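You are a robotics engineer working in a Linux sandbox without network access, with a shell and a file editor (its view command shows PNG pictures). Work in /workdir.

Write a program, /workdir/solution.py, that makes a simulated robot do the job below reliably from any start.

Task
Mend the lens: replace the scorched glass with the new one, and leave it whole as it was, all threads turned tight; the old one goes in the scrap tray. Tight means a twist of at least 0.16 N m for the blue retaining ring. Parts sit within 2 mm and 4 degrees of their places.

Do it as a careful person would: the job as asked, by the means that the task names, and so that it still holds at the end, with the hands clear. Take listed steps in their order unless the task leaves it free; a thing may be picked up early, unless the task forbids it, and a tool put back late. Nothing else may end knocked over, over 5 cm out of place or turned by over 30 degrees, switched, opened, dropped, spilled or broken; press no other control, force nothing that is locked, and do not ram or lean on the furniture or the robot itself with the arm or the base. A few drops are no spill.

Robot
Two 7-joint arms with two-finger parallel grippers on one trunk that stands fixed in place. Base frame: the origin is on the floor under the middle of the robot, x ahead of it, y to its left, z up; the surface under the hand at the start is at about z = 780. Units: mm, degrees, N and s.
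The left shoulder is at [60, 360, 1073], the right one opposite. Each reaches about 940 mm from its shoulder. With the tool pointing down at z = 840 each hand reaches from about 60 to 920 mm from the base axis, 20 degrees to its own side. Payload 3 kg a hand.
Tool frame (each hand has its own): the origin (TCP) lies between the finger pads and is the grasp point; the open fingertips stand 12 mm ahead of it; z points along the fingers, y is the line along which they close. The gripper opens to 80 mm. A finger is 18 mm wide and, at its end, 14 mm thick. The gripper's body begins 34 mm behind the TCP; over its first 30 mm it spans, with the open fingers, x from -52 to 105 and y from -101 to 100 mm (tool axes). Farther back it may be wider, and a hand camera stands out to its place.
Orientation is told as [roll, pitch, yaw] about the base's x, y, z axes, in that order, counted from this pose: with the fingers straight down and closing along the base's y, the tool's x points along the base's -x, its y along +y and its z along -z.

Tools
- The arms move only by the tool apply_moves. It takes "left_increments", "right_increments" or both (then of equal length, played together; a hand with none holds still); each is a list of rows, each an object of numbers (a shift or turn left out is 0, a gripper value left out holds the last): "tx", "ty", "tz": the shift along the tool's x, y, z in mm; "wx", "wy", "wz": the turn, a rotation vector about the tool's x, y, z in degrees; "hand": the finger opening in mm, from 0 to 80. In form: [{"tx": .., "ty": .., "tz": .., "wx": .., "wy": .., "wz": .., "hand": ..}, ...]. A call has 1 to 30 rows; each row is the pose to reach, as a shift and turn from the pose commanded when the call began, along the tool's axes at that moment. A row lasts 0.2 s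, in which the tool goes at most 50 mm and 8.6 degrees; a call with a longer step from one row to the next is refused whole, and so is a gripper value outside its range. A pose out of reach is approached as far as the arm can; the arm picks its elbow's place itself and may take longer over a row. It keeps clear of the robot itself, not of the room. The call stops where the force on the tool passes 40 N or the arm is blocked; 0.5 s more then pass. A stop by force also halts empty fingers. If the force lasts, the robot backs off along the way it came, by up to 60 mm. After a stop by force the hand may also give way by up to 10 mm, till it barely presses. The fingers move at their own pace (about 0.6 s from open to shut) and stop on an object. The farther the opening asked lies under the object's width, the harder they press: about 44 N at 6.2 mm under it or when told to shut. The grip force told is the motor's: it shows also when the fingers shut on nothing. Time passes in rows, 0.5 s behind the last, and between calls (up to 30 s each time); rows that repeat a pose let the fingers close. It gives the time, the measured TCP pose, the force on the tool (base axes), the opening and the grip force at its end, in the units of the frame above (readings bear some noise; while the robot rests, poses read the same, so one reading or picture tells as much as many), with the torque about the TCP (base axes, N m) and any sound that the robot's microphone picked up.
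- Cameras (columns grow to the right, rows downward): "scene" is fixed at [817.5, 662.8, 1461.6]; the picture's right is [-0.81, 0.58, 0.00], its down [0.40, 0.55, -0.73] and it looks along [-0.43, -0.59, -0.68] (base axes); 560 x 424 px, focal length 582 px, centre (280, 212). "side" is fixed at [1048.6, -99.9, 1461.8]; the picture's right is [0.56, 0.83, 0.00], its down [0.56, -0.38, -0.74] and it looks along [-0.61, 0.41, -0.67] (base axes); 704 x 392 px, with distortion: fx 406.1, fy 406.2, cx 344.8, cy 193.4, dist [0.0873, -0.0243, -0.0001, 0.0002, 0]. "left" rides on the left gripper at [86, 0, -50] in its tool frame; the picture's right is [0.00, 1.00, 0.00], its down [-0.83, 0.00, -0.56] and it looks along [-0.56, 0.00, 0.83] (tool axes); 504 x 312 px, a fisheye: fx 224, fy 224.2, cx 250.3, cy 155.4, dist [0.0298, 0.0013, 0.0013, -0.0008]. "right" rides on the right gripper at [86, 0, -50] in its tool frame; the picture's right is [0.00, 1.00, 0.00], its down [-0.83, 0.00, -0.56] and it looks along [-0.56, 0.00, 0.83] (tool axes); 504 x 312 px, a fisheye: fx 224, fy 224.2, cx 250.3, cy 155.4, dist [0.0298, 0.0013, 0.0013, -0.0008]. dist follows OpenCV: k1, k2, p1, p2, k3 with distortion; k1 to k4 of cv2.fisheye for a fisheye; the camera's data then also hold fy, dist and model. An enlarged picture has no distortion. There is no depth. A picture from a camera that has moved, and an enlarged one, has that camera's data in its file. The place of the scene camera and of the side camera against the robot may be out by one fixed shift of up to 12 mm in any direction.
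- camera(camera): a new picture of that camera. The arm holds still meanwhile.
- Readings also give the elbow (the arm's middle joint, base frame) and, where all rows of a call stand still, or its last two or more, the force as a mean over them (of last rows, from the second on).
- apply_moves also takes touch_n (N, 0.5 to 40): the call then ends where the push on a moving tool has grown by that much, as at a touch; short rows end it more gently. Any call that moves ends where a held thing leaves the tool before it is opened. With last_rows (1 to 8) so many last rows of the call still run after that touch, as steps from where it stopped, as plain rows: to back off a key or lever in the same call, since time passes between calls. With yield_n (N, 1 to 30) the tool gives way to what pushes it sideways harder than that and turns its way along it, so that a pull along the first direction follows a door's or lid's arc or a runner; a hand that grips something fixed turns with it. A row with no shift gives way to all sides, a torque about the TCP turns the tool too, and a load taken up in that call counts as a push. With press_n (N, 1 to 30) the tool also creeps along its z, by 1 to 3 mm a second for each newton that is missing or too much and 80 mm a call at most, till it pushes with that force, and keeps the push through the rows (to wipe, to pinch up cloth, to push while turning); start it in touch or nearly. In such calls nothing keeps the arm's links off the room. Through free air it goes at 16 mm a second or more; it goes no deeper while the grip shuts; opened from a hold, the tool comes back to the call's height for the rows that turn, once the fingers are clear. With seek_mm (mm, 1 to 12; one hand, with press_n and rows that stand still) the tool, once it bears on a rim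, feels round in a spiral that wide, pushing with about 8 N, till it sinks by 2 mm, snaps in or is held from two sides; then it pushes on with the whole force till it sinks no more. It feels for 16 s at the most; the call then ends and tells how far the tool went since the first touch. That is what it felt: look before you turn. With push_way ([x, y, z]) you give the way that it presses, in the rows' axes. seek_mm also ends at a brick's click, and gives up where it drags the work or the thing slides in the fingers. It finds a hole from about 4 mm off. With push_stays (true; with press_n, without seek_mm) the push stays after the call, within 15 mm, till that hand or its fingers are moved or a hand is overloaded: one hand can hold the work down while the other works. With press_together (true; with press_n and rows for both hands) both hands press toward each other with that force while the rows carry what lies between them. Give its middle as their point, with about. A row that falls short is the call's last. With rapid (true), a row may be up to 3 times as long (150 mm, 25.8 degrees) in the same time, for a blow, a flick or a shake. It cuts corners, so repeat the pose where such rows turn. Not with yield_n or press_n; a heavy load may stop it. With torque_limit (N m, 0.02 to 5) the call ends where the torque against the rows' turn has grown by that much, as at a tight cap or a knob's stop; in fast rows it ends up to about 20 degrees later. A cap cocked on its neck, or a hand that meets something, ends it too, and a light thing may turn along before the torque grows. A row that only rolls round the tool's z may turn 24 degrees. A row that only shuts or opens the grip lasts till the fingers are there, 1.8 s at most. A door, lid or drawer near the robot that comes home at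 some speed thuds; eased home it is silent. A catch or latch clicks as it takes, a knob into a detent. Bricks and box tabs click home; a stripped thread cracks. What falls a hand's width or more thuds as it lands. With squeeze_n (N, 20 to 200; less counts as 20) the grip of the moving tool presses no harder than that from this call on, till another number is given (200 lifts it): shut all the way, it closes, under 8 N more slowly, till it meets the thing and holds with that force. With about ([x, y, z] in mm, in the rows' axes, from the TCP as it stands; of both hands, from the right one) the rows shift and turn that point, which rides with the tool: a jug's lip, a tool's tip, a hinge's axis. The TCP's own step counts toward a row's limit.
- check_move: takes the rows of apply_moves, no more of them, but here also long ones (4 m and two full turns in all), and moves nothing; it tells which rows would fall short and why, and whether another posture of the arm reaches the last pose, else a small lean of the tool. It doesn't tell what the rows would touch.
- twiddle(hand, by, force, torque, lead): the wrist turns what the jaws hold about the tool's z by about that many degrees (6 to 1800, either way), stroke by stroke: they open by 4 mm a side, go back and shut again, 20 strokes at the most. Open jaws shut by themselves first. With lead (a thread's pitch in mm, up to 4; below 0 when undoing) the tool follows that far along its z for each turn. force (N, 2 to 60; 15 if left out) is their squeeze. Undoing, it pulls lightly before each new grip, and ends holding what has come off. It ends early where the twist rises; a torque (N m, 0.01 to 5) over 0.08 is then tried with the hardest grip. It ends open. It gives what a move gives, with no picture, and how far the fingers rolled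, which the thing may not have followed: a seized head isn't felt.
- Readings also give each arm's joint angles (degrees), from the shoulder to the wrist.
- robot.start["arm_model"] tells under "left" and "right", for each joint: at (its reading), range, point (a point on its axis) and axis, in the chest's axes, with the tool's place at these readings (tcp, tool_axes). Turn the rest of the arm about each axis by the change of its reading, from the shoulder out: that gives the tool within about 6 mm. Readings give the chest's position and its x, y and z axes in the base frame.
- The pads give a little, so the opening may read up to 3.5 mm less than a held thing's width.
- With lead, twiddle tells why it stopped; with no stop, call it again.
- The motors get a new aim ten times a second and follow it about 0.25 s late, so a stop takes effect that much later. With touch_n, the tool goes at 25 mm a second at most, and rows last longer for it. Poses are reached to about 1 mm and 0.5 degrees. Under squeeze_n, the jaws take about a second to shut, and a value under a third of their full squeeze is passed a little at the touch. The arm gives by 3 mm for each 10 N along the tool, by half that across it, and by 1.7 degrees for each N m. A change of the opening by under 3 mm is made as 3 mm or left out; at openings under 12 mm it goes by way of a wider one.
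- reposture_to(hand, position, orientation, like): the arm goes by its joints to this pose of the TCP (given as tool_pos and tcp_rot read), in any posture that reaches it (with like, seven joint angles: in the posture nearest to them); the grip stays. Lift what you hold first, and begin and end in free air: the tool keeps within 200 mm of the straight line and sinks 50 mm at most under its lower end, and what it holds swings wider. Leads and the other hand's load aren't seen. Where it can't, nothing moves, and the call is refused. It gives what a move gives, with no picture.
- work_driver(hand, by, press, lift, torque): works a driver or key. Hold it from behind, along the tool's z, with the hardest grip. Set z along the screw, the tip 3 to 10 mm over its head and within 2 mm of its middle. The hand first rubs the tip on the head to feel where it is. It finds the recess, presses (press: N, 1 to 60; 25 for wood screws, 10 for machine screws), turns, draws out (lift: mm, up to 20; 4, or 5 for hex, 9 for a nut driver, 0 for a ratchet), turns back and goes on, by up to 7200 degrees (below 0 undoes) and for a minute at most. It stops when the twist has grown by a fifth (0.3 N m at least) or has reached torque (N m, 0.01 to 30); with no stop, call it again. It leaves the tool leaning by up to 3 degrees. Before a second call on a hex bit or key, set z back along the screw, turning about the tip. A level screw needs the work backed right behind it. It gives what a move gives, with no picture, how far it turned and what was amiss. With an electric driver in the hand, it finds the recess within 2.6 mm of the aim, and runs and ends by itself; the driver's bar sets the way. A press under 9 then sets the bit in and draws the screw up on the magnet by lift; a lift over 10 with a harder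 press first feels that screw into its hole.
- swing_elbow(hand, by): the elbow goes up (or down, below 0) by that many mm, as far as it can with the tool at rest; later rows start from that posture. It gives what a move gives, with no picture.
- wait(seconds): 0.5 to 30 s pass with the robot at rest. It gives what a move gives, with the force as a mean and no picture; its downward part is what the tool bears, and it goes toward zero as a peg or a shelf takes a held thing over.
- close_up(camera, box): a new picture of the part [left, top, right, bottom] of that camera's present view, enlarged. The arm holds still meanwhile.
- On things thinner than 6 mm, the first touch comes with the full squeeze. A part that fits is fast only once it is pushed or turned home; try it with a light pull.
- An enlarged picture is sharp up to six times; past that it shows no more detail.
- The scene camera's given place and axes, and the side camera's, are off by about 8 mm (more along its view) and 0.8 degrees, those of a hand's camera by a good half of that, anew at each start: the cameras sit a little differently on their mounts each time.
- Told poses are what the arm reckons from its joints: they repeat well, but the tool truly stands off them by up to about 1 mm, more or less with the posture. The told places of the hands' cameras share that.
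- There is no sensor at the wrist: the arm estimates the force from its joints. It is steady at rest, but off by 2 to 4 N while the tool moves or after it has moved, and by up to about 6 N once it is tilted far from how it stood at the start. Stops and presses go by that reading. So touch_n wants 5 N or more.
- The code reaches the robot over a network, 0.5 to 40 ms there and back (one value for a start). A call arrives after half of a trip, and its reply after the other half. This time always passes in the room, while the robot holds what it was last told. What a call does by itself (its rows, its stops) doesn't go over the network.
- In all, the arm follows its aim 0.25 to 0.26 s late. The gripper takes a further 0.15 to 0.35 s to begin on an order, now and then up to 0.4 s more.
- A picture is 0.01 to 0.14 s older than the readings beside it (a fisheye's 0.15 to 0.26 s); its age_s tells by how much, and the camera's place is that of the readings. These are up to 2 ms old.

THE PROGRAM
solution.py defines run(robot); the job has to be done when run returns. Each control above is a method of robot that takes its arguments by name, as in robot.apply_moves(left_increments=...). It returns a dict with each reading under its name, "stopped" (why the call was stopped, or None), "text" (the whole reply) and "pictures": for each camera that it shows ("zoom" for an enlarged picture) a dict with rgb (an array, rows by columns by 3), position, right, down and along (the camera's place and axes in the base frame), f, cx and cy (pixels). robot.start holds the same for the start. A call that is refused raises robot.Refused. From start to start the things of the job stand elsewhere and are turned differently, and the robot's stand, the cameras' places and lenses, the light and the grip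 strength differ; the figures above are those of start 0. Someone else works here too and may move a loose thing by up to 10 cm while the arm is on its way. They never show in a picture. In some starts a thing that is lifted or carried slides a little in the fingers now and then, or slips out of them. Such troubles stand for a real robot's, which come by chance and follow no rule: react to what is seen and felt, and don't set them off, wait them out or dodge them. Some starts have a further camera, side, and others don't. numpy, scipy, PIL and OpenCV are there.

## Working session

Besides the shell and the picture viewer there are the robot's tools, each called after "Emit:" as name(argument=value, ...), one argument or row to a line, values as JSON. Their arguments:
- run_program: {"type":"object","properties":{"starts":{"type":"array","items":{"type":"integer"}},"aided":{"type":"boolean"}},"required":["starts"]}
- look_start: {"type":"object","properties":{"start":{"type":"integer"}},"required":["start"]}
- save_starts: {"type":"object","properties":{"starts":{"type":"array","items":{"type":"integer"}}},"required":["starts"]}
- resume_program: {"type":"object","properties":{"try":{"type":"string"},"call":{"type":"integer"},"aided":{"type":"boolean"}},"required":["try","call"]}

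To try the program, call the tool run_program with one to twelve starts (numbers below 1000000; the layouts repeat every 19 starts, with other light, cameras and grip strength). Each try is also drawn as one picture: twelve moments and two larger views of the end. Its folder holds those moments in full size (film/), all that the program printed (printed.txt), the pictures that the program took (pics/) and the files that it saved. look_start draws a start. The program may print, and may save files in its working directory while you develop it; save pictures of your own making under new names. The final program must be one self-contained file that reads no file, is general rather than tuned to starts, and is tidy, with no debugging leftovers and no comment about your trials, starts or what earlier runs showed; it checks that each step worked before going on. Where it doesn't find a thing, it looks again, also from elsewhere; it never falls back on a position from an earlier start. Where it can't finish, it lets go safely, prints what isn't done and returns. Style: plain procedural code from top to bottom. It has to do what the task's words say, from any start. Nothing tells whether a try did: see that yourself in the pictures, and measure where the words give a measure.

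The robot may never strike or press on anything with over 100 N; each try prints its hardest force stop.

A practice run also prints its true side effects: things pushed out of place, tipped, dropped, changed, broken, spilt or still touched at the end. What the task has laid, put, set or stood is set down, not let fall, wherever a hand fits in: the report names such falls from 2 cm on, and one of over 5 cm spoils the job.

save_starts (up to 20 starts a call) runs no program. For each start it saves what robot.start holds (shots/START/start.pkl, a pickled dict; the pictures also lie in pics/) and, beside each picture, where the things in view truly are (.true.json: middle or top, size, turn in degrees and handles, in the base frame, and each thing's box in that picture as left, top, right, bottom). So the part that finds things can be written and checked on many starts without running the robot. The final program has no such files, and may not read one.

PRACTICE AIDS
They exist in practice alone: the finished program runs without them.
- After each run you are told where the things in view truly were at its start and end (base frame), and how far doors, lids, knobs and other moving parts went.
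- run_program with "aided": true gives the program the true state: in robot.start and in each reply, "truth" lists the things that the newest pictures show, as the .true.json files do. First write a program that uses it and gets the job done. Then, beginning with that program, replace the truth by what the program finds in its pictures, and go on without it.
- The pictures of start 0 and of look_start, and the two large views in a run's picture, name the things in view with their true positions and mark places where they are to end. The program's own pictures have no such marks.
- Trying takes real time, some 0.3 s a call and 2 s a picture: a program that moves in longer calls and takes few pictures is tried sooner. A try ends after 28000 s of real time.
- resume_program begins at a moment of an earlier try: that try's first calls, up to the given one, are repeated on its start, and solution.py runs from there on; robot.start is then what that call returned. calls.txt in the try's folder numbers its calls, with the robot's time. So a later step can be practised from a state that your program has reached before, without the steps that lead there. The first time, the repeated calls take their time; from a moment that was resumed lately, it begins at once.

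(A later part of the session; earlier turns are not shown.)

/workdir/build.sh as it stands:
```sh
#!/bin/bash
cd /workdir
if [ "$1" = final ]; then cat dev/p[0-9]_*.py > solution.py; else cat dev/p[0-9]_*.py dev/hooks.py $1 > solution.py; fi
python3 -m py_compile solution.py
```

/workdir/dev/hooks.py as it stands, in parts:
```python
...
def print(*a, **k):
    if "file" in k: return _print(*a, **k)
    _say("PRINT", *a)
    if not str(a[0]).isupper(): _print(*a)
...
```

View /tmp/a.png

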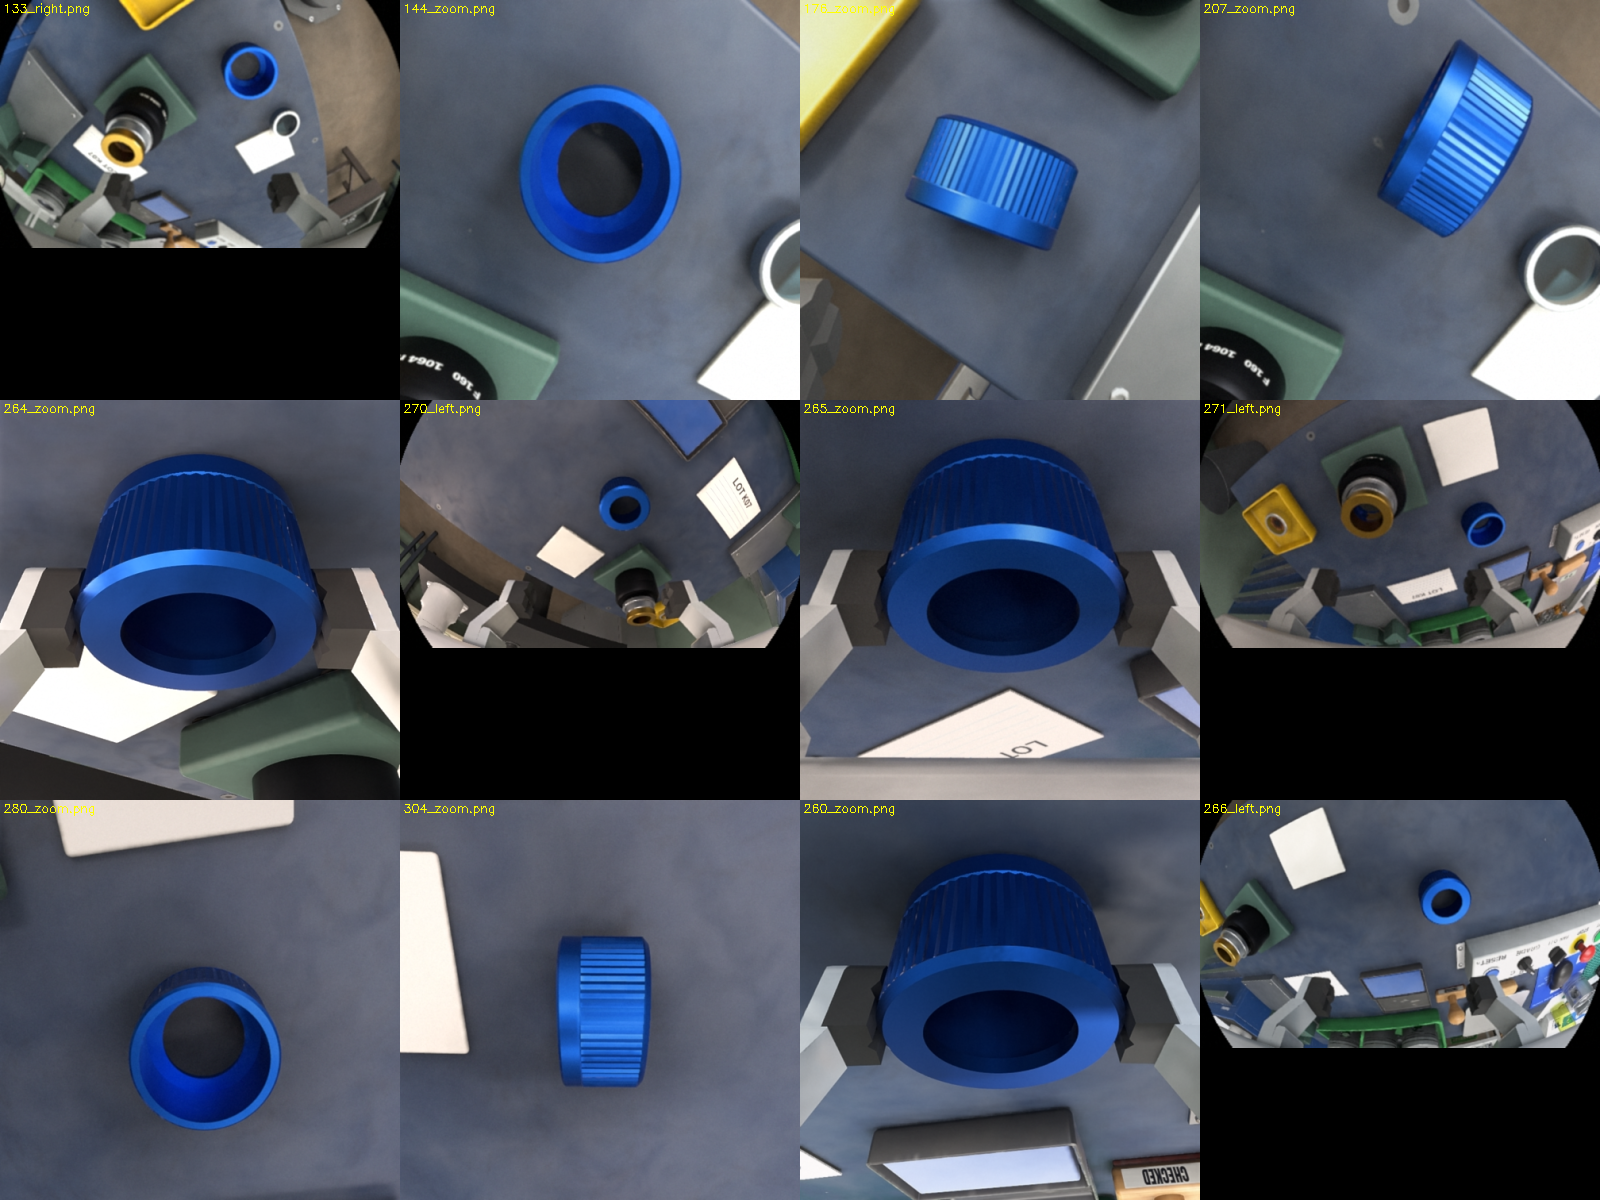

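```bash
cd /workdir && R=runs/043_start; sed -n 262,272p ${R}214/calls.txt; echo; sed -n 263,273p ${R}218/calls.txt; echo; sed -n 258,268p ${R}220/calls.txt; echo; sed -n 122,134p ${R}213/calls.txt; cat > solution.py <<'EOF'
def run(robot):
    print(robot.start["text"])
EOF
```

```text
262 434.5 s apply_moves
263 435.9 s apply_moves
264 435.9 s close_up
265 437.7 s apply_moves
266 440.4 s apply_moves
267 440.5 s close_up
268 441.8 s apply_moves
269 443.8 s apply_moves
270 445.3 s apply_moves
271 445.3 s close_up
272 449.8 s apply_moves

263 456.6 s apply_moves
264 456.6 s close_up
265 469.6 s apply_moves
266 472.7 s apply_moves
267 472.7 s check_move
268 476.4 s apply_moves
269 481.9 s apply_moves
270 483.4 s apply_moves
271 485.4 s apply_moves
272 487.9 s apply_moves
273 487.9 s check_move

258 426.9 s apply_moves
259 429.7 s apply_moves
260 429.7 s close_up
261 430.9 s apply_moves
262 432.9 s apply_moves
263 434.4 s apply_moves
264 434.4 s close_up
265 439.0 s apply_moves
266 440.9 s apply_moves
267 445.0 s apply_moves
268 446.6 s apply_moves

122 229.4 s apply_moves
123 230.3 s apply_moves
124 230.3 s check_move
125 234.1 s apply_moves
126 239.6 s apply_moves
127 241.6 s apply_moves
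128 243.8 s apply_moves
129 247.3 s apply_moves
130 250.4 s apply_moves
131 253.9 s apply_moves
132 253.9 s check_move
133 257.9 s apply_moves
134 262.1 s apply_moves
```

```bash
cd /workdir && R=runs/043_start; sed -n 228,243p ${R}214/calls.txt; echo; sed -n 228,246p ${R}218/calls.txt; echo; sed -n 224,240p ${R}220/calls.txt; echo; sed -n 98,109p ${R}213/calls.txt
```

```text
228 379.4 s close_up
229 381.8 s apply_moves
230 383.1 s apply_moves
231 384.4 s apply_moves
232 386.2 s apply_moves
233 386.2 s camera
234 386.5 s close_up
235 389.6 s apply_moves
236 392.0 s apply_moves
237 392.9 s apply_moves
238 392.9 s camera
239 393.3 s close_up
240 397.6 s apply_moves
241 399.0 s apply_moves
242 399.0 s close_up
243 400.9 s camera

228 380.4 s close_up
229 382.7 s apply_moves
230 384.4 s apply_moves
231 386.9 s apply_moves
232 387.8 s apply_moves
233 389.5 s apply_moves
234 389.5 s camera
235 389.8 s close_up
236 390.7 s camera
237 398.8 s apply_moves
238 399.9 s apply_moves
239 400.0 s camera
240 400.3 s close_up
241 402.3 s apply_moves
242 402.3 s close_up
243 416.2 s apply_moves
244 417.1 s apply_moves
245 419.2 s apply_moves
246 420.1 s apply_moves

224 377.3 s apply_moves
225 378.7 s apply_moves
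226 380.4 s apply_moves
227 380.4 s camera
228 380.7 s close_up
229 382.8 s apply_moves
230 383.7 s apply_moves
231 383.7 s camera
232 384.0 s close_up
233 386.0 s apply_moves
234 387.3 s apply_moves
235 387.3 s close_up
236 388.9 s camera
237 389.9 s apply_moves
238 391.0 s apply_moves
239 393.9 s apply_moves
240 393.9 s close_up

98 180.1 s apply_moves
99 184.2 s apply_moves
100 185.9 s apply_moves
101 190.1 s apply_moves
102 192.4 s apply_moves
103 193.9 s apply_moves
104 194.6 s apply_moves
105 196.1 s apply_moves
106 197.0 s apply_moves
107 198.8 s apply_moves
108 198.8 s camera
109 199.1 s close_up
```

Emit:
resume_program(
  try="043_start214",
  call=231,
)

```text
start 214: the program ran to its end; ended at 384 s after 0 calls; force stops 0; side effects: none; picture: runs/044_start214/film.png
truly, at the start (base frame, mm): lens barrel middle [654.0, 57.0, 817.0], turned -95.0 degrees; new glass middle [547.0, 70.0, 788.0], turned 138.0 degrees; brass pressure ring middle [654.0, 57.0, 866.0], turned -95.0 degrees; blue retaining ring middle [654.0, 57.0, 861.0], turned -95.0 degrees; scorched glass middle [654.0, 57.0, 856.0], turned -95.0 degrees; lens scrap top [610.0, -120.0, 784.0], turned -90.0 degrees; scrap tray middle [610.0, -120.0, 792.0], turned -90.0 degrees; white optics pad middle [615.0, 165.0, 782.0], turned -90.0 degrees; blue reset button middle [838.0, 369.0, 826.0], slid to -0.0 (shut 0.0, open 2.0); grade dial middle [835.0, 428.0, 834.0], turned to -45.0 degrees (shut -45.0, open 45.0); extractor switch middle [835.0, 492.0, 834.0], turned to 40.0 degrees (shut -40.0, open 40.0); enamel mug middle [960.0, -320.0, 910.0], turned 110.0 degrees
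truly, at the end (base frame, mm): lens barrel middle [654.0, 57.0, 817.0], turned -95.0 degrees; new glass middle [654.0, 56.0, 856.0], turned 117.0 degrees; brass pressure ring middle [655.0, 56.0, 866.0], turned -96.0 degrees; blue retaining ring middle [739.0, 173.0, 797.0], turned -131.0 degrees; scorched glass middle [610.0, -120.0, 792.0], turned -102.0 degrees; lens scrap top [610.0, -120.0, 784.0], turned -90.0 degrees; white optics pad middle [615.0, 165.0, 782.0], turned -90.0 degrees; ink pad middle [900.0, 210.0, 788.0], turned -90.0 degrees; blue reset button middle [838.0, 369.0, 826.0], slid to -0.0 (shut 0.0, open 2.0); white lot card middle [855.0, 40.0, 781.0], turned -87.0 degrees; rubber stamp middle [930.0, 309.0, 819.0], turned -90.0 degrees; grade dial middle [835.0, 428.0, 834.0], turned to -45.0 degrees (shut -45.0, open 45.0); keyboard drawer middle [658.0, 330.0, 650.0], slid to 0.0 (shut 0.0, open 240.0); small cleaning brush middle [940.0, 400.0, 797.0], turned -90.0 degrees; extractor switch middle [835.0, 492.0, 834.0], turned to 40.0 degrees (shut -40.0, open 40.0); dark piston middle [1053.0, 222.0, 822.0], turned -90.0 degrees
truly, parts that move: blue reset button slides from 0 (shut) to 2 (open) mm: -0 at the start, -0 to -0 on the way, -0 at the end; grade dial turns from -45 (shut) to 45 (open) degrees: -45 at the start, -45 to -45 on the way, -45 at the end; extractor switch turns from -40 (shut) to 40 (open) degrees: 40 at the start, 40 to 40 on the way, 40 at the end; keyboard drawer slides from 0 (shut) to 240 (open) mm: 0 at the start, 0 to 0 on the way, 0 at the end
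time: 384.4
left_tool_pos: [726.5, 200.4, 935.2]
left_tcp_rot: [-0.1, 0.1, -138.4]
left_contact_force: [1.1, 0.7, -2.3]
left_moment: [0.02, 0.16, -0.04]
left_finger_gap: 0.0
left_gripper_force: 27.0
left_joint angles: [-21.7, 40.7, 43.7, 92.3, -31.5, 60.0, -107.1]
left_elbow: [315.1, 400.0, 1273.9]
right_tool_pos: [399.3, -399.8, 1098.2]
right_tcp_rot: [0.3, -0.2, 0.1]
right_contact_force: [0.0, 0.6, -0.8]
right_moment: [0.01, 0.35, -0.18]
right_finger_gap: 53.5
right_gripper_force: 0.0
right_joint angles: [10.7, -40.4, -15.3, 150.5, -10.3, 69.0, 2.6]
right_elbow: [-78.0, -408.0, 1365.0]
left joints allow a turn about the tool's z of: [110.0, -250.0]
chest position: [0.1, -0.1, 1073.4]
chest axes: [[1.0, 0.0, -0.0001], [0.0, 1.0, -0.0001], [0.0001, 0.0001, 1.0]]
```

Emit:
resume_program(
  try="043_start218",
  call=232,
)

```text
start 218: the program ran to its end; ended at 388 s after 0 calls; force stops 0; side effects: none; picture: runs/045_start218/film.png
truly, at the start (base frame, mm): lens barrel middle [714.0, 153.0, 817.0], turned -92.0 degrees; new glass middle [816.0, 185.0, 788.0], turned 80.0 degrees; brass pressure ring middle [714.0, 153.0, 866.0], turned -92.0 degrees; blue retaining ring middle [714.0, 153.0, 861.0], turned -91.0 degrees; scorched glass middle [714.0, 153.0, 856.0], turned -92.0 degrees; lens scrap top [710.0, -20.0, 784.0], turned -90.0 degrees; white optics pad middle [715.0, 265.0, 782.0], turned -90.0 degrees; scrap tray middle [710.0, -20.0, 792.0], turned -90.0 degrees
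truly, at the end (base frame, mm): 
truly, parts that move: keyboard drawer slides from 0 (shut) to 240 (open) mm: 0 at the start, 0 to 0 on the way, 0 at the end; blue reset button slides from 0 (shut) to 2 (open) mm: -0 at the start, -0 to -0 on the way, -0 at the end; grade dial turns from -45 (shut) to 45 (open) degrees: -45 at the start, -45 to -45 on the way, -45 at the end; extractor switch turns from -40 (shut) to 40 (open) degrees: 40 at the start, 40 to 40 on the way, 40 at the end
time: 387.8
left_tool_pos: [735.9, 174.5, 934.6]
left_tcp_rot: [0.3, -0.1, -22.0]
left_contact_force: [0.6, 0.0, 1.8]
left_moment: [-0.03, 0.0, -0.08]
left_finger_gap: 0.0
left_gripper_force: 17.8
left_joint angles: [7.4, 35.0, 9.8, 89.1, -7.1, 56.4, -2.5]
left_elbow: [304.0, 314.1, 1285.0]
right_tool_pos: [400.5, -399.8, 1101.0]
right_tcp_rot: [-0.1, -0.1, 0.0]
right_contact_force: [-1.1, 0.1, -0.8]
right_moment: [0.1, -0.08, 0.0]
right_finger_gap: 79.9
right_gripper_force: 0.1
right_joint angles: [11.8, -40.3, -16.0, 149.9, -11.1, 69.6, 3.4]
right_elbow: [-76.0, -412.0, 1365.1]
left joints allow a turn about the tool's z of: [230.0, -130.0]
chest position: [-0.2, -0.1, 1073.0]
chest axes: [[1.0, 0.0, -0.0001], [0.0, 1.0, 0.0], [0.0001, 0.0, 1.0]]
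```

Emit:
resume_program(
  try="043_start220",
  call=225,
)

```text
start 220: the program ran to its end; ended at 379 s after 0 calls; force stops 0; side effects: none; picture: runs/046_start220/film.png
truly, at the start (base frame, mm): lens barrel middle [675.0, 32.0, 817.0], turned -77.0 degrees; new glass middle [731.0, 174.0, 788.0], turned -45.0 degrees; brass pressure ring middle [675.0, 32.0, 866.0], turned -77.0 degrees; blue retaining ring middle [675.0, 32.0, 861.0], turned -77.0 degrees; scorched glass middle [675.0, 32.0, 856.0], turned -77.0 degrees; lens scrap top [610.0, -120.0, 784.0], turned -90.0 degrees; white optics pad middle [615.0, 165.0, 782.0], turned -90.0 degrees; scrap tray middle [610.0, -120.0, 792.0], turned -90.0 degrees; blue reset button middle [838.0, 369.0, 826.0], slid to -0.0 (shut 0.0, open 2.0); grade dial middle [835.0, 428.0, 834.0], turned to -45.0 degrees (shut -45.0, open 45.0); ink pad middle [900.0, 210.0, 788.0], turned -90.0 degrees; extractor switch middle [835.0, 492.0, 834.0], turned to 40.0 degrees (shut -40.0, open 40.0); rubber stamp middle [930.0, 309.0, 819.0], turned -90.0 degrees; enamel mug middle [960.0, -320.0, 910.0], turned 110.0 degrees; white lot card middle [855.0, 40.0, 781.0], turned -87.0 degrees
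truly, at the end (base frame, mm): lens barrel middle [675.0, 32.0, 817.0], turned -77.0 degrees; new glass middle [674.0, 32.0, 856.0], turned 54.0 degrees; brass pressure ring middle [675.0, 32.0, 866.0], turned -103.0 degrees; blue retaining ring middle [711.0, 310.0, 797.0], turned -95.0 degrees; scorched glass middle [609.0, -121.0, 792.0], turned -81.0 degrees; lens scrap top [610.0, -120.0, 784.0], turned -90.0 degrees; white optics pad middle [615.0, 165.0, 782.0], turned -90.0 degrees; blue reset button middle [838.0, 369.0, 826.0], slid to -0.0 (shut 0.0, open 2.0); grade dial middle [835.0, 428.0, 834.0], turned to -45.0 degrees (shut -45.0, open 45.0); ink pad middle [900.0, 210.0, 788.0], turned -90.0 degrees; rubber stamp middle [930.0, 309.0, 819.0], turned -90.0 degrees; extractor switch middle [835.0, 492.0, 834.0], turned to 40.0 degrees (shut -40.0, open 40.0); keyboard drawer middle [658.0, 330.0, 650.0], slid to 0.0 (shut 0.0, open 240.0); white lot card middle [855.0, 40.0, 781.0], turned -87.0 degrees; small cleaning brush middle [940.0, 400.0, 797.0], turned -90.0 degrees; dark piston middle [1053.0, 222.0, 822.0], turned -90.0 degrees
truly, parts that move: blue reset button slides from 0 (shut) to 2 (open) mm: -0 at the start, -0 to -0 on the way, -0 at the end; grade dial turns from -45 (shut) to 45 (open) degrees: -45 at the start, -45 to -45 on the way, -45 at the end; extractor switch turns from -40 (shut) to 40 (open) degrees: 40 at the start, 40 to 40 on the way, 40 at the end; keyboard drawer slides from 0 (shut) to 240 (open) mm: 0 at the start, 0 to 0 on the way, 0 at the end
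time: 378.7
left_tool_pos: [692.4, 259.4, 934.8]
left_tcp_rot: [0.1, -0.2, -13.8]
left_contact_force: [-0.1, 1.7, -2.5]
left_moment: [-0.04, 0.04, -0.04]
left_finger_gap: 0.0
left_gripper_force: 27.8
left_joint angles: [7.9, 24.3, 1.3, 105.9, -0.8, 49.6, -4.3]
left_elbow: [263.0, 329.8, 1327.1]
right_tool_pos: [399.3, -399.8, 1099.3]
right_tcp_rot: [0.1, 0.1, 0.2]
right_contact_force: [0.9, -0.4, 0.0]
right_moment: [0.01, 0.31, 0.18]
right_finger_gap: 53.4
right_gripper_force: 0.1
right_joint angles: [9.4, -39.9, -14.0, 150.2, -9.5, 69.3, 1.8]
right_elbow: [-76.1, -403.0, 1367.1]
left joints allow a turn about the tool's z of: [230.0, -130.0]
chest position: [-0.0, -0.1, 1072.9]
chest axes: [[1.0, 0.0, 0.0], [0.0, 1.0, 0.0], [0.0, 0.0, 1.0]]
```

Emit:
resume_program(
  try="043_start213",
  call=106,
)

```text
start 213: the program ran to its end; ended at 197 s after 0 calls; force stops 0; side effects: none; picture: runs/047_start213/film.png
truly, at the start (base frame, mm): lens barrel middle [771.0, -51.0, 817.0], turned -89.0 degrees; new glass middle [624.0, 71.0, 791.0], turned -125.0 degrees; brass pressure ring middle [771.0, -51.0, 866.0], turned -89.0 degrees; blue retaining ring middle [771.0, -51.0, 861.0], turned -89.0 degrees; scorched glass middle [771.0, -51.0, 856.0], turned -89.0 degrees; lens scrap top [660.0, -170.0, 784.0], turned -90.0 degrees; white optics pad middle [665.0, 115.0, 782.0], turned -90.0 degrees; scrap tray middle [660.0, -170.0, 792.0], turned -90.0 degrees; blue reset button middle [888.0, 319.0, 826.0], slid to -0.0 (shut 0.0, open 2.0); grade dial middle [885.0, 378.0, 834.0], turned to -45.0 degrees (shut -45.0, open 45.0); extractor switch middle [885.0, 442.0, 834.0], turned to 40.0 degrees (shut -40.0, open 40.0);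 keyboard drawer middle [708.0, 280.0, 650.0], slid to 0.0 (shut 0.0, open 240.0); ink pad middle [950.0, 160.0, 788.0], turned -90.0 degrees
truly, at the end (base frame, mm): lens barrel middle [771.0, -51.0, 817.0], turned -89.0 degrees; new glass middle [624.0, 71.0, 791.0], turned -125.0 degrees; brass pressure ring middle [771.0, -51.0, 866.0], turned -89.0 degrees; blue retaining ring middle [639.0, -26.0, 797.0], turned -113.0 degrees; scorched glass middle [771.0, -51.0, 856.0], turned -89.0 degrees; lens scrap top [660.0, -170.0, 784.0], turned -90.0 degrees; scrap tray middle [660.0, -170.0, 792.0], turned -90.0 degrees; white optics pad middle [665.0, 115.0, 782.0], turned -90.0 degrees; white lot card middle [905.0, -10.0, 781.0], turned -87.0 degrees; ink pad middle [950.0, 160.0, 788.0], turned -90.0 degrees; gauge plunger middle [1025.0, -160.0, 802.0], slid to -0.0 (shut 0.0, open 10.0); blue reset button middle [888.0, 319.0, 826.0], slid to -0.0 (shut 0.0, open 2.0); dark piston middle [1103.0, -32.0, 822.0], turned 60.0 degrees; keyboard drawer middle [708.0, 280.0, 650.0], slid to 0.0 (shut 0.0, open 240.0); rubber stamp middle [980.0, 259.0, 819.0], turned -90.0 degrees; dark piston middle [1103.0, 70.0, 822.0], turned -15.0 degrees
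truly, parts that move: blue reset button slides from 0 (shut) to 2 (open) mm: -0 at the start, -0 to -0 on the way, -0 at the end; grade dial turns from -45 (shut) to 45 (open) degrees: -45 at the start, -45 to -45 on the way, -45 at the end; extractor switch turns from -40 (shut) to 40 (open) degrees: 40 at the start, 40 to 40 on the way, 40 at the end; keyboard drawer slides from 0 (shut) to 240 (open) mm: 0 at the start, 0 to 0 on the way, 0 at the end; gauge plunger slides from 0 (shut) to 10 (open) mm: -0 at the start, -0 to -0 on the way, -0 at the end
time: 197.0
left_tool_pos: [399.3, 399.3, 1100.2]
left_tcp_rot: [0.0, -0.1, 0.1]
left_contact_force: [-0.1, 0.0, 0.5]
left_moment: [0.14, 0.02, 0.09]
left_finger_gap: 80.0
left_gripper_force: 0.2
left_joint angles: [2.6, -39.3, -8.0, 150.3, -5.4, 68.7, -1.6]
left_elbow: [-75.8, 377.9, 1368.9]
right_tool_pos: [697.3, -33.9, 935.0]
right_tcp_rot: [-0.2, -0.3, 56.8]
right_contact_force: [0.6, 0.8, -0.9]
right_moment: [-0.01, -0.09, 0.07]
right_finger_gap: 0.0
right_gripper_force: 21.2
right_joint angles: [17.6, 37.9, 12.2, 84.6, -8.9, 58.1, -24.8]
right_elbow: [300.0, -264.8, 1273.1]
right joints allow a turn about the tool's z of: [160.0, -200.0]
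chest position: [-0.2, -0.1, 1073.0]
chest axes: [[1.0, 0.0, 0.0], [0.0, 1.0, 0.0], [0.0, 0.0, 1.0]]
```

```bash
cd /workdir && ./build.sh final && cmp solution.py sol_042.py && cmp solution.py runs/043_start212/solution.py && echo same && grep -n 'open(\|pickle\|truth\|import ' solution.py
```

```text
same
3:import cv2
4:import numpy as np
5:from scipy.optimize import least_squares
6:from scipy.spatial.transform import Rotation
```

Emit:
run_program(
  starts=[224,225,226,227,228,229,230,231,232,233],
)

```text
start 224: the program ran to its end; ended at 548 s after 289 calls; force stops 0; side effects: none; picture: runs/048_start224/film.png
truly, at the start (base frame, mm): lens barrel middle [516.0, 81.0, 817.0], turned -109.0 degrees; new glass middle [511.0, 321.0, 788.0], turned 50.0 degrees; brass pressure ring middle [516.0, 81.0, 866.0], turned -109.0 degrees; blue retaining ring middle [516.0, 81.0, 861.0], turned -109.0 degrees; scorched glass middle [516.0, 81.0, 856.0], turned -109.0 degrees; lens scrap top [510.0, -70.0, 784.0], turned -90.0 degrees; scrap tray middle [510.0, -70.0, 792.0], turned -90.0 degrees; blue reset button middle [738.0, 419.0, 826.0], slid to -0.0 (shut 0.0, open 2.0); grade dial middle [735.0, 478.0, 834.0], turned to -45.0 degrees (shut -45.0, open 45.0); white optics pad middle [515.0, 215.0, 782.0], turned -90.0 degrees; extractor switch middle [735.0, 542.0, 834.0], turned to 40.0 degrees (shut -40.0, open 40.0); ink pad middle [800.0, 260.0, 788.0], turned -90.0 degrees; rubber stamp middle [830.0, 359.0, 819.0], turned -90.0 degrees; enamel mug middle [860.0, -270.0, 910.0], turned 110.0 degrees; small cleaning brush middle [840.0, 450.0, 797.0], turned -90.0 degrees; white lot card middle [755.0, 90.0, 781.0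], turned -87.0 degrees
truly, at the end (base frame, mm): lens barrel middle [516.0, 81.0, 817.0], turned -109.0 degrees; new glass middle [515.0, 81.0, 856.0], turned -19.0 degrees; brass pressure ring middle [515.0, 81.0, 866.0], turned -119.0 degrees; blue retaining ring middle [516.0, 81.0, 861.0], turned -128.0 degrees; scorched glass middle [508.0, -70.0, 792.0], turned -25.0 degrees; lens scrap top [510.0, -70.0, 784.0], turned -90.0 degrees; white optics pad middle [515.0, 215.0, 782.0], turned -90.0 degrees; grade dial middle [735.0, 478.0, 834.0], turned to -45.0 degrees (shut -45.0, open 45.0); blue reset button middle [738.0, 419.0, 826.0], slid to -0.0 (shut 0.0, open 2.0); extractor switch middle [735.0, 542.0, 834.0], turned to 40.0 degrees (shut -40.0, open 40.0)
truly, parts that move: blue reset button slides from 0 (shut) to 2 (open) mm: -0 at the start, -0 to -0 on the way, -0 at the end; grade dial turns from -45 (shut) to 45 (open) degrees: -45 at the start, -45 to -45 on the way, -45 at the end; extractor switch turns from -40 (shut) to 40 (open) degrees: 40 at the start, 40 to 40 on the way, 40 at the end; keyboard drawer slides from 0 (shut) to 240 (open) mm: 0 at the start, 0 to 0 on the way, 0 at the end; gauge plunger slides from 0 (shut) to 10 (open) mm: -0 at the start, -0 to -0 on the way, -0 at the end; bench scale tare button slides from 0 (shut) to 2 (open) mm: -0 at the start, -0 to -0 on the way, -0 at the end; gauge needle turns from 0 (shut) to 342 (open) degrees: -0 at the start, -0 to -0 on the way, -0 at the end
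The blue ring is tightened to 0.29 N m.
The lens is mended, and the scorched glass is in the scrap tray.

start 225: the program ran to its end; ended at 542 s after 292 calls; force stops 0; side effects: none; picture: runs/048_start225/film.png
truly, at the start (base frame, mm): lens barrel middle [734.0, -53.0, 817.0], turned -100.0 degrees; new glass middle [704.0, 91.0, 788.0], turned 42.0 degrees; brass pressure ring middle [734.0, -53.0, 866.0], turned -100.0 degrees; blue retaining ring middle [734.0, -53.0, 861.0], turned -100.0 degrees; scorched glass middle [734.0, -53.0, 856.0], turned -100.0 degrees; lens scrap top [610.0, -170.0, 784.0], turned -90.0 degrees; white optics pad middle [615.0, 115.0, 782.0], turned -90.0 degrees; scrap tray middle [610.0, -170.0, 792.0], turned -90.0 degrees; blue reset button middle [838.0, 319.0, 826.0], slid to -0.0 (shut 0.0, open 2.0); enamel mug middle [960.0, -370.0, 910.0], turned 110.0 degrees; grade dial middle [835.0, 378.0, 834.0], turned to -45.0 degrees (shut -45.0, open 45.0); ink pad middle [900.0, 160.0, 788.0], turned -90.0 degrees; extractor switch middle [835.0, 442.0, 834.0], turned to 40.0 degrees (shut -40.0, open 40.0)
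truly, at the end (base frame, mm): lens barrel middle [734.0, -52.0, 817.0], turned -101.0 degrees; new glass middle [734.0, -52.0, 856.0], turned 102.0 degrees; brass pressure ring middle [733.0, -52.0, 866.0], turned -150.0 degrees; blue retaining ring middle [734.0, -52.0, 861.0], turned -141.0 degrees; scorched glass middle [609.0, -171.0, 792.0], turned -101.0 degrees; lens scrap top [610.0, -170.0, 784.0], turned -90.0 degrees; scrap tray middle [610.0, -170.0, 792.0], turned -90.0 degrees
truly, parts that move: blue reset button slides from 0 (shut) to 2 (open) mm: -0 at the start, -0 to -0 on the way, -0 at the end; grade dial turns from -45 (shut) to 45 (open) degrees: -45 at the start, -45 to -45 on the way, -45 at the end; extractor switch turns from -40 (shut) to 40 (open) degrees: 40 at the start, 40 to 40 on the way, 40 at the end; keyboard drawer slides from 0 (shut) to 240 (open) mm: 0 at the start, 0 to 0 on the way, 0 at the end; gauge plunger slides from 0 (shut) to 10 (open) mm: -0 at the start, -0 to -0 on the way, -0 at the end
The blue ring is tightened to 0.72 N m.
The lens is mended, and the scorched glass is in the scrap tray.

start 226: the program ran to its end; ended at 582 s after 315 calls; force stops 0; side effects: none; picture: runs/048_start226/film.png
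truly, at the start (base frame, mm): lens barrel middle [732.0, 27.0, 817.0], turned -82.0 degrees; new glass middle [594.0, -44.0, 788.0], turned -52.0 degrees; brass pressure ring middle [732.0, 27.0, 866.0], turned -82.0 degrees; blue retaining ring middle [732.0, 27.0, 861.0], turned -82.0 degrees; scorched glass middle [732.0, 27.0, 856.0], turned -82.0 degrees; lens scrap top [610.0, -220.0, 784.0], turned -90.0 degrees; scrap tray middle [610.0, -220.0, 792.0], turned -90.0 degrees; white optics pad middle [615.0, 65.0, 782.0], turned -90.0 degrees; blue reset button middle [838.0, 269.0, 826.0], slid to -0.0 (shut 0.0, open 2.0); grade dial middle [835.0, 328.0, 834.0], turned to -45.0 degrees (shut -45.0, open 45.0); enamel mug middle [960.0, -420.0, 910.0], turned 110.0 degrees
truly, at the end (base frame, mm): lens barrel middle [732.0, 27.0, 817.0], turned -82.0 degrees; new glass middle [732.0, 27.0, 856.0], turned -132.0 degrees; brass pressure ring middle [732.0, 28.0, 866.0], turned -72.0 degrees; blue retaining ring middle [732.0, 27.0, 861.0], turned 110.0 degrees; scorched glass middle [610.0, -221.0, 792.0], turned -94.0 degrees; lens scrap top [610.0, -220.0, 784.0], turned -90.0 degrees; scrap tray middle [610.0, -220.0, 792.0], turned -90.0 degrees
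truly, parts that move: blue reset button slides from 0 (shut) to 2 (open) mm: -0 at the start, -0 to -0 on the way, -0 at the end; grade dial turns from -45 (shut) to 45 (open) degrees: -45 at the start, -45 to -45 on the way, -45 at the end; keyboard drawer slides from 0 (shut) to 240 (open) mm: 0 at the start, 0 to 0 on the way, 0 at the end; extractor switch turns from -40 (shut) to 40 (open) degrees: 40 at the start, 40 to 40 on the way, 40 at the end; bench scale tare button slides from 0 (shut) to 2 (open) mm: -0 at the start, -0 to -0 on the way, -0 at the end; gauge plunger slides from 0 (shut) to 10 (open) mm: -0 at the start, -0 to -0 on the way, -0 at the end; gauge needle turns from 0 (shut) to 342 (open) degrees: -0 at the start, -0 to -0 on the way, -0 at the end
The blue ring is tightened to 0.71 N m.
The lens is mended, and the scorched glass is in the scrap tray.

start 227: the program ran to its end; ended at 560 s after 291 calls; force stops 0; side effects: none; picture: runs/048_start227/film.png
truly, at the start (base frame, mm): lens barrel middle [635.0, 111.0, 817.0], turned -90.0 degrees; new glass middle [464.0, 143.0, 791.0], turned 45.0 degrees; brass pressure ring middle [635.0, 111.0, 866.0], turned -90.0 degrees; blue retaining ring middle [635.0, 111.0, 861.0], turned -90.0 degrees; scorched glass middle [635.0, 111.0, 856.0], turned -90.0 degrees; lens scrap top [510.0, -120.0, 784.0], turned -90.0 degrees; blue reset button middle [738.0, 369.0, 826.0], slid to -0.0 (shut 0.0, open 2.0); grade dial middle [735.0, 428.0, 834.0], turned to -45.0 degrees (shut -45.0, open 45.0); white optics pad middle [512.0, 191.0, 782.0], turned -96.0 degrees; extractor switch middle [735.0, 492.0, 834.0], turned to 40.0 degrees (shut -40.0, open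 40.0); scrap tray middle [510.0, -120.0, 792.0], turned -90.0 degrees; rubber stamp middle [830.0, 309.0, 819.0], turned -90.0 degrees; ink pad middle [800.0, 210.0, 788.0], turned -90.0 degrees; small cleaning brush middle [840.0, 400.0, 797.0], turned -90.0 degrees; bench scale tare button middle [914.0, 370.0, 799.0], slid to -0.0 (shut 0.0, open 2.0); enamel mug middle [860.0, -320.0, 910.0], turned 110.0 degrees
truly, at the end (base frame, mm): lens barrel middle [634.0, 111.0, 817.0], turned -92.0 degrees; new glass middle [635.0, 111.0, 856.0], turned -11.0 degrees; brass pressure ring middle [635.0, 111.0, 866.0], turned -92.0 degrees; blue retaining ring middle [634.0, 111.0, 861.0], turned -131.0 degrees; scorched glass middle [509.0, -121.0, 792.0], turned -119.0 degrees; lens scrap top [510.0, -120.0, 784.0], turned -90.0 degrees; white optics pad middle [512.0, 191.0, 782.0], turned -96.0 degrees; grade dial middle [735.0, 428.0, 834.0], turned to -45.0 degrees (shut -45.0, open 45.0); scrap tray middle [510.0, -120.0, 792.0], turned -90.0 degrees; blue reset button middle [738.0, 369.0, 826.0], slid to -0.0 (shut 0.0, open 2.0); extractor switch middle [735.0, 492.0, 834.0], turned to 40.0 degrees (shut -40.0, open 40.0)
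truly, parts that move: blue reset button slides from 0 (shut) to 2 (open) mm: -0 at the start, -0 to -0 on the way, -0 at the end; grade dial turns from -45 (shut) to 45 (open) degrees: -45 at the start, -45 to -45 on the way, -45 at the end; extractor switch turns from -40 (shut) to 40 (open) degrees: 40 at the start, 40 to 40 on the way, 40 at the end; bench scale tare button slides from 0 (shut) to 2 (open) mm: -0 at the start, -0 to -0 on the way, -0 at the end; keyboard drawer slides from 0 (shut) to 240 (open) mm: 0 at the start, 0 to 0 on the way, 0 at the end; gauge plunger slides from 0 (shut) to 10 (open) mm: -0 at the start, -0 to -0 on the way, -0 at the end; gauge needle turns from 0 (shut) to 342 (open) degrees: -0 at the start, -0 to -0 on the way, -0 at the end
The blue ring is tightened to 0.46 N m.
The lens is mended, and the scorched glass is in the scrap tray.

start 228: the program ran to its end; ended at 559 s after 309 calls; force stops 0; side effects: none; picture: runs/048_start228/film.png
truly, at the start (base frame, mm): lens barrel middle [697.0, 294.0, 817.0], turned -85.0 degrees; new glass middle [587.0, 269.0, 793.0], turned 157.0 degrees; brass pressure ring middle [697.0, 294.0, 866.0], turned -85.0 degrees; blue retaining ring middle [697.0, 294.0, 861.0], turned -85.0 degrees; scorched glass middle [697.0, 294.0, 856.0], turned -85.0 degrees; lens scrap top [631.0, 47.0, 784.0], turned 54.0 degrees; white optics pad middle [557.0, 292.0, 782.0], turned -72.0 degrees; scrap tray middle [631.0, 47.0, 792.0], turned 54.0 degrees; white lot card middle [805.0, 140.0, 781.0], turned -87.0 degrees
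truly, at the end (base frame, mm): lens barrel middle [697.0, 294.0, 817.0], turned -85.0 degrees; new glass middle [698.0, 293.0, 856.0], turned 152.0 degrees; brass pressure ring middle [698.0, 293.0, 866.0], turned -45.0 degrees; blue retaining ring middle [697.0, 294.0, 861.0], turned -112.0 degrees; scorched glass middle [629.0, 46.0, 792.0], turned -112.0 degrees; lens scrap top [631.0, 47.0, 784.0], turned 54.0 degrees; white optics pad middle [557.0, 292.0, 782.0], turned -72.0 degrees
truly, parts that move: blue reset button slides from 0 (shut) to 2 (open) mm: -0 at the start, -0 to -0 on the way, -0 at the end; keyboard drawer slides from 0 (shut) to 240 (open) mm: 0 at the start, 0 to 0 on the way, 0 at the end; grade dial turns from -45 (shut) to 45 (open) degrees: -45 at the start, -45 to -45 on the way, -45 at the end; extractor switch turns from -40 (shut) to 40 (open) degrees: 40 at the start, 40 to 40 on the way, 40 at the end; bench scale tare button slides from 0 (shut) to 2 (open) mm: -0 at the start, -0 to -0 on the way, -0 at the end; gauge plunger slides from 0 (shut) to 10 (open) mm: -0 at the start, -0 to -0 on the way, -0 at the end
The blue ring is tightened to 0.33 N m.
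The lens is mended, and the scorched glass is in the scrap tray.

start 229: the program ran to its end; ended at 554 s after 290 calls; force stops 0; side effects: none; picture: runs/048_start229/film.png
truly, at the start (base frame, mm): lens barrel middle [734.0, 122.0, 817.0], turned -101.0 degrees; new glass middle [766.0, 273.0, 788.0], turned 125.0 degrees; brass pressure ring middle [734.0, 122.0, 866.0], turned -101.0 degrees; blue retaining ring middle [734.0, 122.0, 861.0], turned -101.0 degrees; scorched glass middle [734.0, 122.0, 856.0], turned -101.0 degrees; lens scrap top [600.0, 94.0, 784.0], turned -108.0 degrees; white optics pad middle [615.0, 215.0, 782.0], turned -90.0 degrees; scrap tray middle [600.0, 94.0, 792.0], turned -108.0 degrees; blue reset button middle [838.0, 419.0, 826.0], slid to -0.0 (shut 0.0, open 2.0); grade dial middle [835.0, 478.0, 834.0], turned to -45.0 degrees (shut -45.0, open 45.0)
truly, at the end (base frame, mm): lens barrel middle [735.0, 122.0, 817.0], turned -102.0 degrees; new glass middle [735.0, 122.0, 856.0], turned -116.0 degrees; brass pressure ring middle [735.0, 122.0, 866.0], turned -96.0 degrees; blue retaining ring middle [735.0, 122.0, 861.0], turned -143.0 degrees; scorched glass middle [599.0, 94.0, 792.0], turned -101.0 degrees; lens scrap top [600.0, 94.0, 784.0], turned -108.0 degrees; white optics pad middle [615.0, 215.0, 782.0], turned -90.0 degrees
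truly, parts that move: blue reset button slides from 0 (shut) to 2 (open) mm: -0 at the start, -0 to -0 on the way, -0 at the end; grade dial turns from -45 (shut) to 45 (open) degrees: -45 at the start, -45 to -45 on the way, -45 at the end; gauge plunger slides from 0 (shut) to 10 (open) mm: -0 at the start, -0 to -0 on the way, -0 at the end; keyboard drawer slides from 0 (shut) to 240 (open) mm: 0 at the start, 0 to 0 on the way, 0 at the end; extractor switch turns from -40 (shut) to 40 (open) degrees: 40 at the start, 40 to 40 on the way, 40 at the end; gauge needle turns from 0 (shut) to 342 (open) degrees: -0 at the start, -0 to -0 on the way, -0 at the end
The blue ring is tightened to 0.29 N m.
The lens is mended, and the scorched glass is in the scrap tray.

start 230: the program ran to its end; ended at 597 s after 307 calls; force stops 0; side effects: none; picture: runs/048_start230/film.png
truly, at the start (base frame, mm): lens barrel middle [779.0, -42.0, 817.0], turned -80.0 degrees; new glass middle [805.0, 182.0, 791.0], turned 137.0 degrees; brass pressure ring middle [779.0, -42.0, 866.0], turned -80.0 degrees; blue retaining ring middle [779.0, -42.0, 861.0], turned -80.0 degrees; scorched glass middle [779.0, -42.0, 856.0], turned -80.0 degrees; lens scrap top [660.0, -170.0, 784.0], turned -90.0 degrees; scrap tray middle [660.0, -170.0, 792.0], turned -90.0 degrees; white optics pad middle [788.0, 133.0, 782.0], turned -119.0 degrees; blue reset button middle [888.0, 319.0, 826.0], slid to -0.0 (shut 0.0, open 2.0); grade dial middle [885.0, 378.0, 834.0], turned to -45.0 degrees (shut -45.0, open 45.0)
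truly, at the end (base frame, mm): lens barrel middle [779.0, -42.0, 817.0], turned -80.0 degrees; new glass middle [779.0, -43.0, 856.0], turned -170.0 degrees; brass pressure ring middle [779.0, -43.0, 866.0], turned -90.0 degrees; blue retaining ring middle [779.0, -42.0, 861.0], turned -58.0 degrees; scorched glass middle [658.0, -171.0, 792.0], turned -81.0 degrees; lens scrap top [660.0, -170.0, 784.0], turned -90.0 degrees
truly, parts that move: blue reset button slides from 0 (shut) to 2 (open) mm: -0 at the start, -0 to -0 on the way, -0 at the end; grade dial turns from -45 (shut) to 45 (open) degrees: -45 at the start, -45 to -45 on the way, -45 at the end; gauge plunger slides from 0 (shut) to 10 (open) mm: -0 at the start, -0 to -0 on the way, -0 at the end; keyboard drawer slides from 0 (shut) to 240 (open) mm: 0 at the start, 0 to 0 on the way, 0 at the end; extractor switch turns from -40 (shut) to 40 (open) degrees: 40 at the start, 40 to 40 on the way, 40 at the end
The blue ring is tightened to 0.35 N m.
The lens is mended, and the scorched glass is in the scrap tray.

start 231: the program ran to its end; ended at 547 s after 284 calls; force stops 0; side effects: none; picture: runs/048_start231/film.png
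truly, at the start (base frame, mm): lens barrel middle [771.0, 82.0, 817.0], turned -100.0 degrees; new glass middle [771.0, 298.0, 791.0], turned 102.0 degrees; brass pressure ring middle [771.0, 82.0, 866.0], turned -100.0 degrees; blue retaining ring middle [771.0, 82.0, 861.0], turned -100.0 degrees; scorched glass middle [771.0, 82.0, 856.0], turned -100.0 degrees; lens scrap top [710.0, -70.0, 784.0], turned -90.0 degrees; scrap tray middle [710.0, -70.0, 792.0], turned -90.0 degrees; white optics pad middle [781.0, 247.0, 782.0], turned -113.0 degrees
truly, at the end (base frame, mm): lens barrel middle [771.0, 82.0, 817.0], turned -100.0 degrees; new glass middle [772.0, 82.0, 856.0], turned 144.0 degrees; brass pressure ring middle [772.0, 82.0, 866.0], turned -77.0 degrees; blue retaining ring middle [771.0, 82.0, 861.0], turned 180.0 degrees; scorched glass middle [710.0, -72.0, 792.0], turned -105.0 degrees; lens scrap top [710.0, -70.0, 784.0], turned -90.0 degrees
truly, parts that move: keyboard drawer slides from 0 (shut) to 240 (open) mm: 0 at the start, 0 to 0 on the way, 0 at the end; blue reset button slides from 0 (shut) to 2 (open) mm: -0 at the start, -0 to -0 on the way, -0 at the end; gauge plunger slides from 0 (shut) to 10 (open) mm: -0 at the start, -0 to -0 on the way, -0 at the end; grade dial turns from -45 (shut) to 45 (open) degrees: -45 at the start, -45 to -45 on the way, -45 at the end; extractor switch turns from -40 (shut) to 40 (open) degrees: 40 at the start, 40 to 40 on the way, 40 at the end; bench scale tare button slides from 0 (shut) to 2 (open) mm: -0 at the start, -0 to -0 on the way, -0 at the end; gauge needle turns from 0 (shut) to 342 (open) degrees: -0 at the start, -0 to -0 on the way, -0 at the end
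The blue ring is tightened to 0.29 N m.
The lens is mended, and the scorched glass is in the scrap tray.

start 232: the program ran to its end; ended at 547 s after 291 calls; force stops 0; side effects: none; picture: runs/048_start232/film.png
truly, at the start (base frame, mm): lens barrel middle [771.0, -51.0, 817.0], turned -89.0 degrees; new glass middle [624.0, 71.0, 791.0], turned -125.0 degrees; brass pressure ring middle [771.0, -51.0, 866.0], turned -89.0 degrees; blue retaining ring middle [771.0, -51.0, 861.0], turned -89.0 degrees; scorched glass middle [771.0, -51.0, 856.0], turned -89.0 degrees; lens scrap top [660.0, -170.0, 784.0], turned -90.0 degrees; scrap tray middle [660.0, -170.0, 792.0], turned -90.0 degrees; white optics pad middle [665.0, 115.0, 782.0], turned -90.0 degrees; blue reset button middle [888.0, 319.0, 826.0], slid to -0.0 (shut 0.0, open 2.0); grade dial middle [885.0, 378.0, 834.0], turned to -45.0 degrees (shut -45.0, open 45.0); extractor switch middle [885.0, 443.0, 834.0], turned to 40.0 degrees (shut -40.0, open 40.0); keyboard drawer middle [708.0, 280.0, 650.0], slid to 0.0 (shut 0.0, open 240.0)
truly, at the end (base frame, mm): lens barrel middle [771.0, -51.0, 817.0], turned -89.0 degrees; new glass middle [772.0, -51.0, 856.0], turned -138.0 degrees; brass pressure ring middle [772.0, -51.0, 866.0], turned -82.0 degrees; blue retaining ring middle [771.0, -51.0, 861.0], turned -77.0 degrees; scorched glass middle [661.0, -172.0, 792.0], turned -90.0 degrees; lens scrap top [660.0, -170.0, 784.0], turned -90.0 degrees
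truly, parts that move: blue reset button slides from 0 (shut) to 2 (open) mm: -0 at the start, -0 to -0 on the way, -0 at the end; grade dial turns from -45 (shut) to 45 (open) degrees: -45 at the start, -45 to -45 on the way, -45 at the end; extractor switch turns from -40 (shut) to 40 (open) degrees: 40 at the start, 40 to 40 on the way, 40 at the end; keyboard drawer slides from 0 (shut) to 240 (open) mm: 0 at the start, 0 to 0 on the way, 0 at the end; gauge needle turns from 0 (shut) to 342 (open) degrees: -0 at the start, -0 to -0 on the way, -0 at the end; gauge plunger slides from 0 (shut) to 10 (open) mm: -0 at the start, -0 to -0 on the way, -0 at the end
The blue ring is tightened to 0.29 N m.
The lens is mended, and the scorched glass is in the scrap tray.

start 233: the program ran to its end; ended at 554 s after 285 calls; force stops 0; side effects: none; picture: runs/048_start233/film.png
truly, at the start (base frame, mm): lens barrel middle [654.0, 57.0, 817.0], turned -95.0 degrees; new glass middle [547.0, 70.0, 788.0], turned 138.0 degrees; brass pressure ring middle [654.0, 57.0, 866.0], turned -95.0 degrees; blue retaining ring middle [654.0, 57.0, 861.0], turned -95.0 degrees; scorched glass middle [654.0, 57.0, 856.0], turned -95.0 degrees; lens scrap top [610.0, -120.0, 784.0], turned -90.0 degrees; scrap tray middle [610.0, -120.0, 792.0], turned -90.0 degrees; enamel mug middle [960.0, -320.0, 910.0], turned 110.0 degrees; white optics pad middle [615.0, 165.0, 782.0], turned -90.0 degrees
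truly, at the end (base frame, mm): lens barrel middle [654.0, 57.0, 817.0], turned -95.0 degrees; new glass middle [655.0, 57.0, 856.0], turned 113.0 degrees; brass pressure ring middle [655.0, 57.0, 866.0], turned -97.0 degrees; blue retaining ring middle [654.0, 57.0, 861.0], turned -29.0 degrees; scorched glass middle [608.0, -125.0, 792.0], turned -103.0 degrees; lens scrap top [610.0, -120.0, 784.0], turned -90.0 degrees
truly, parts that move: blue reset button slides from 0 (shut) to 2 (open) mm: -0 at the start, -0 to -0 on the way, -0 at the end; keyboard drawer slides from 0 (shut) to 240 (open) mm: 0 at the start, 0 to 0 on the way, 0 at the end; grade dial turns from -45 (shut) to 45 (open) degrees: -45 at the start, -45 to -45 on the way, -45 at the end; gauge plunger slides from 0 (shut) to 10 (open) mm: -0 at the start, -0 to -0 on the way, -0 at the end; extractor switch turns from -40 (shut) to 40 (open) degrees: 40 at the start, 40 to 40 on the way, 40 at the end; bench scale tare button slides from 0 (shut) to 2 (open) mm: -0 at the start, -0 to -0 on the way, -0 at the end; gauge needle turns from 0 (shut) to 342 (open) degrees: -0 at the start, -0 to -0 on the way, -0 at the end
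The blue ring is tightened to 0.35 N m.
The lens is mended, and the scorched glass is in the scrap tray.
```

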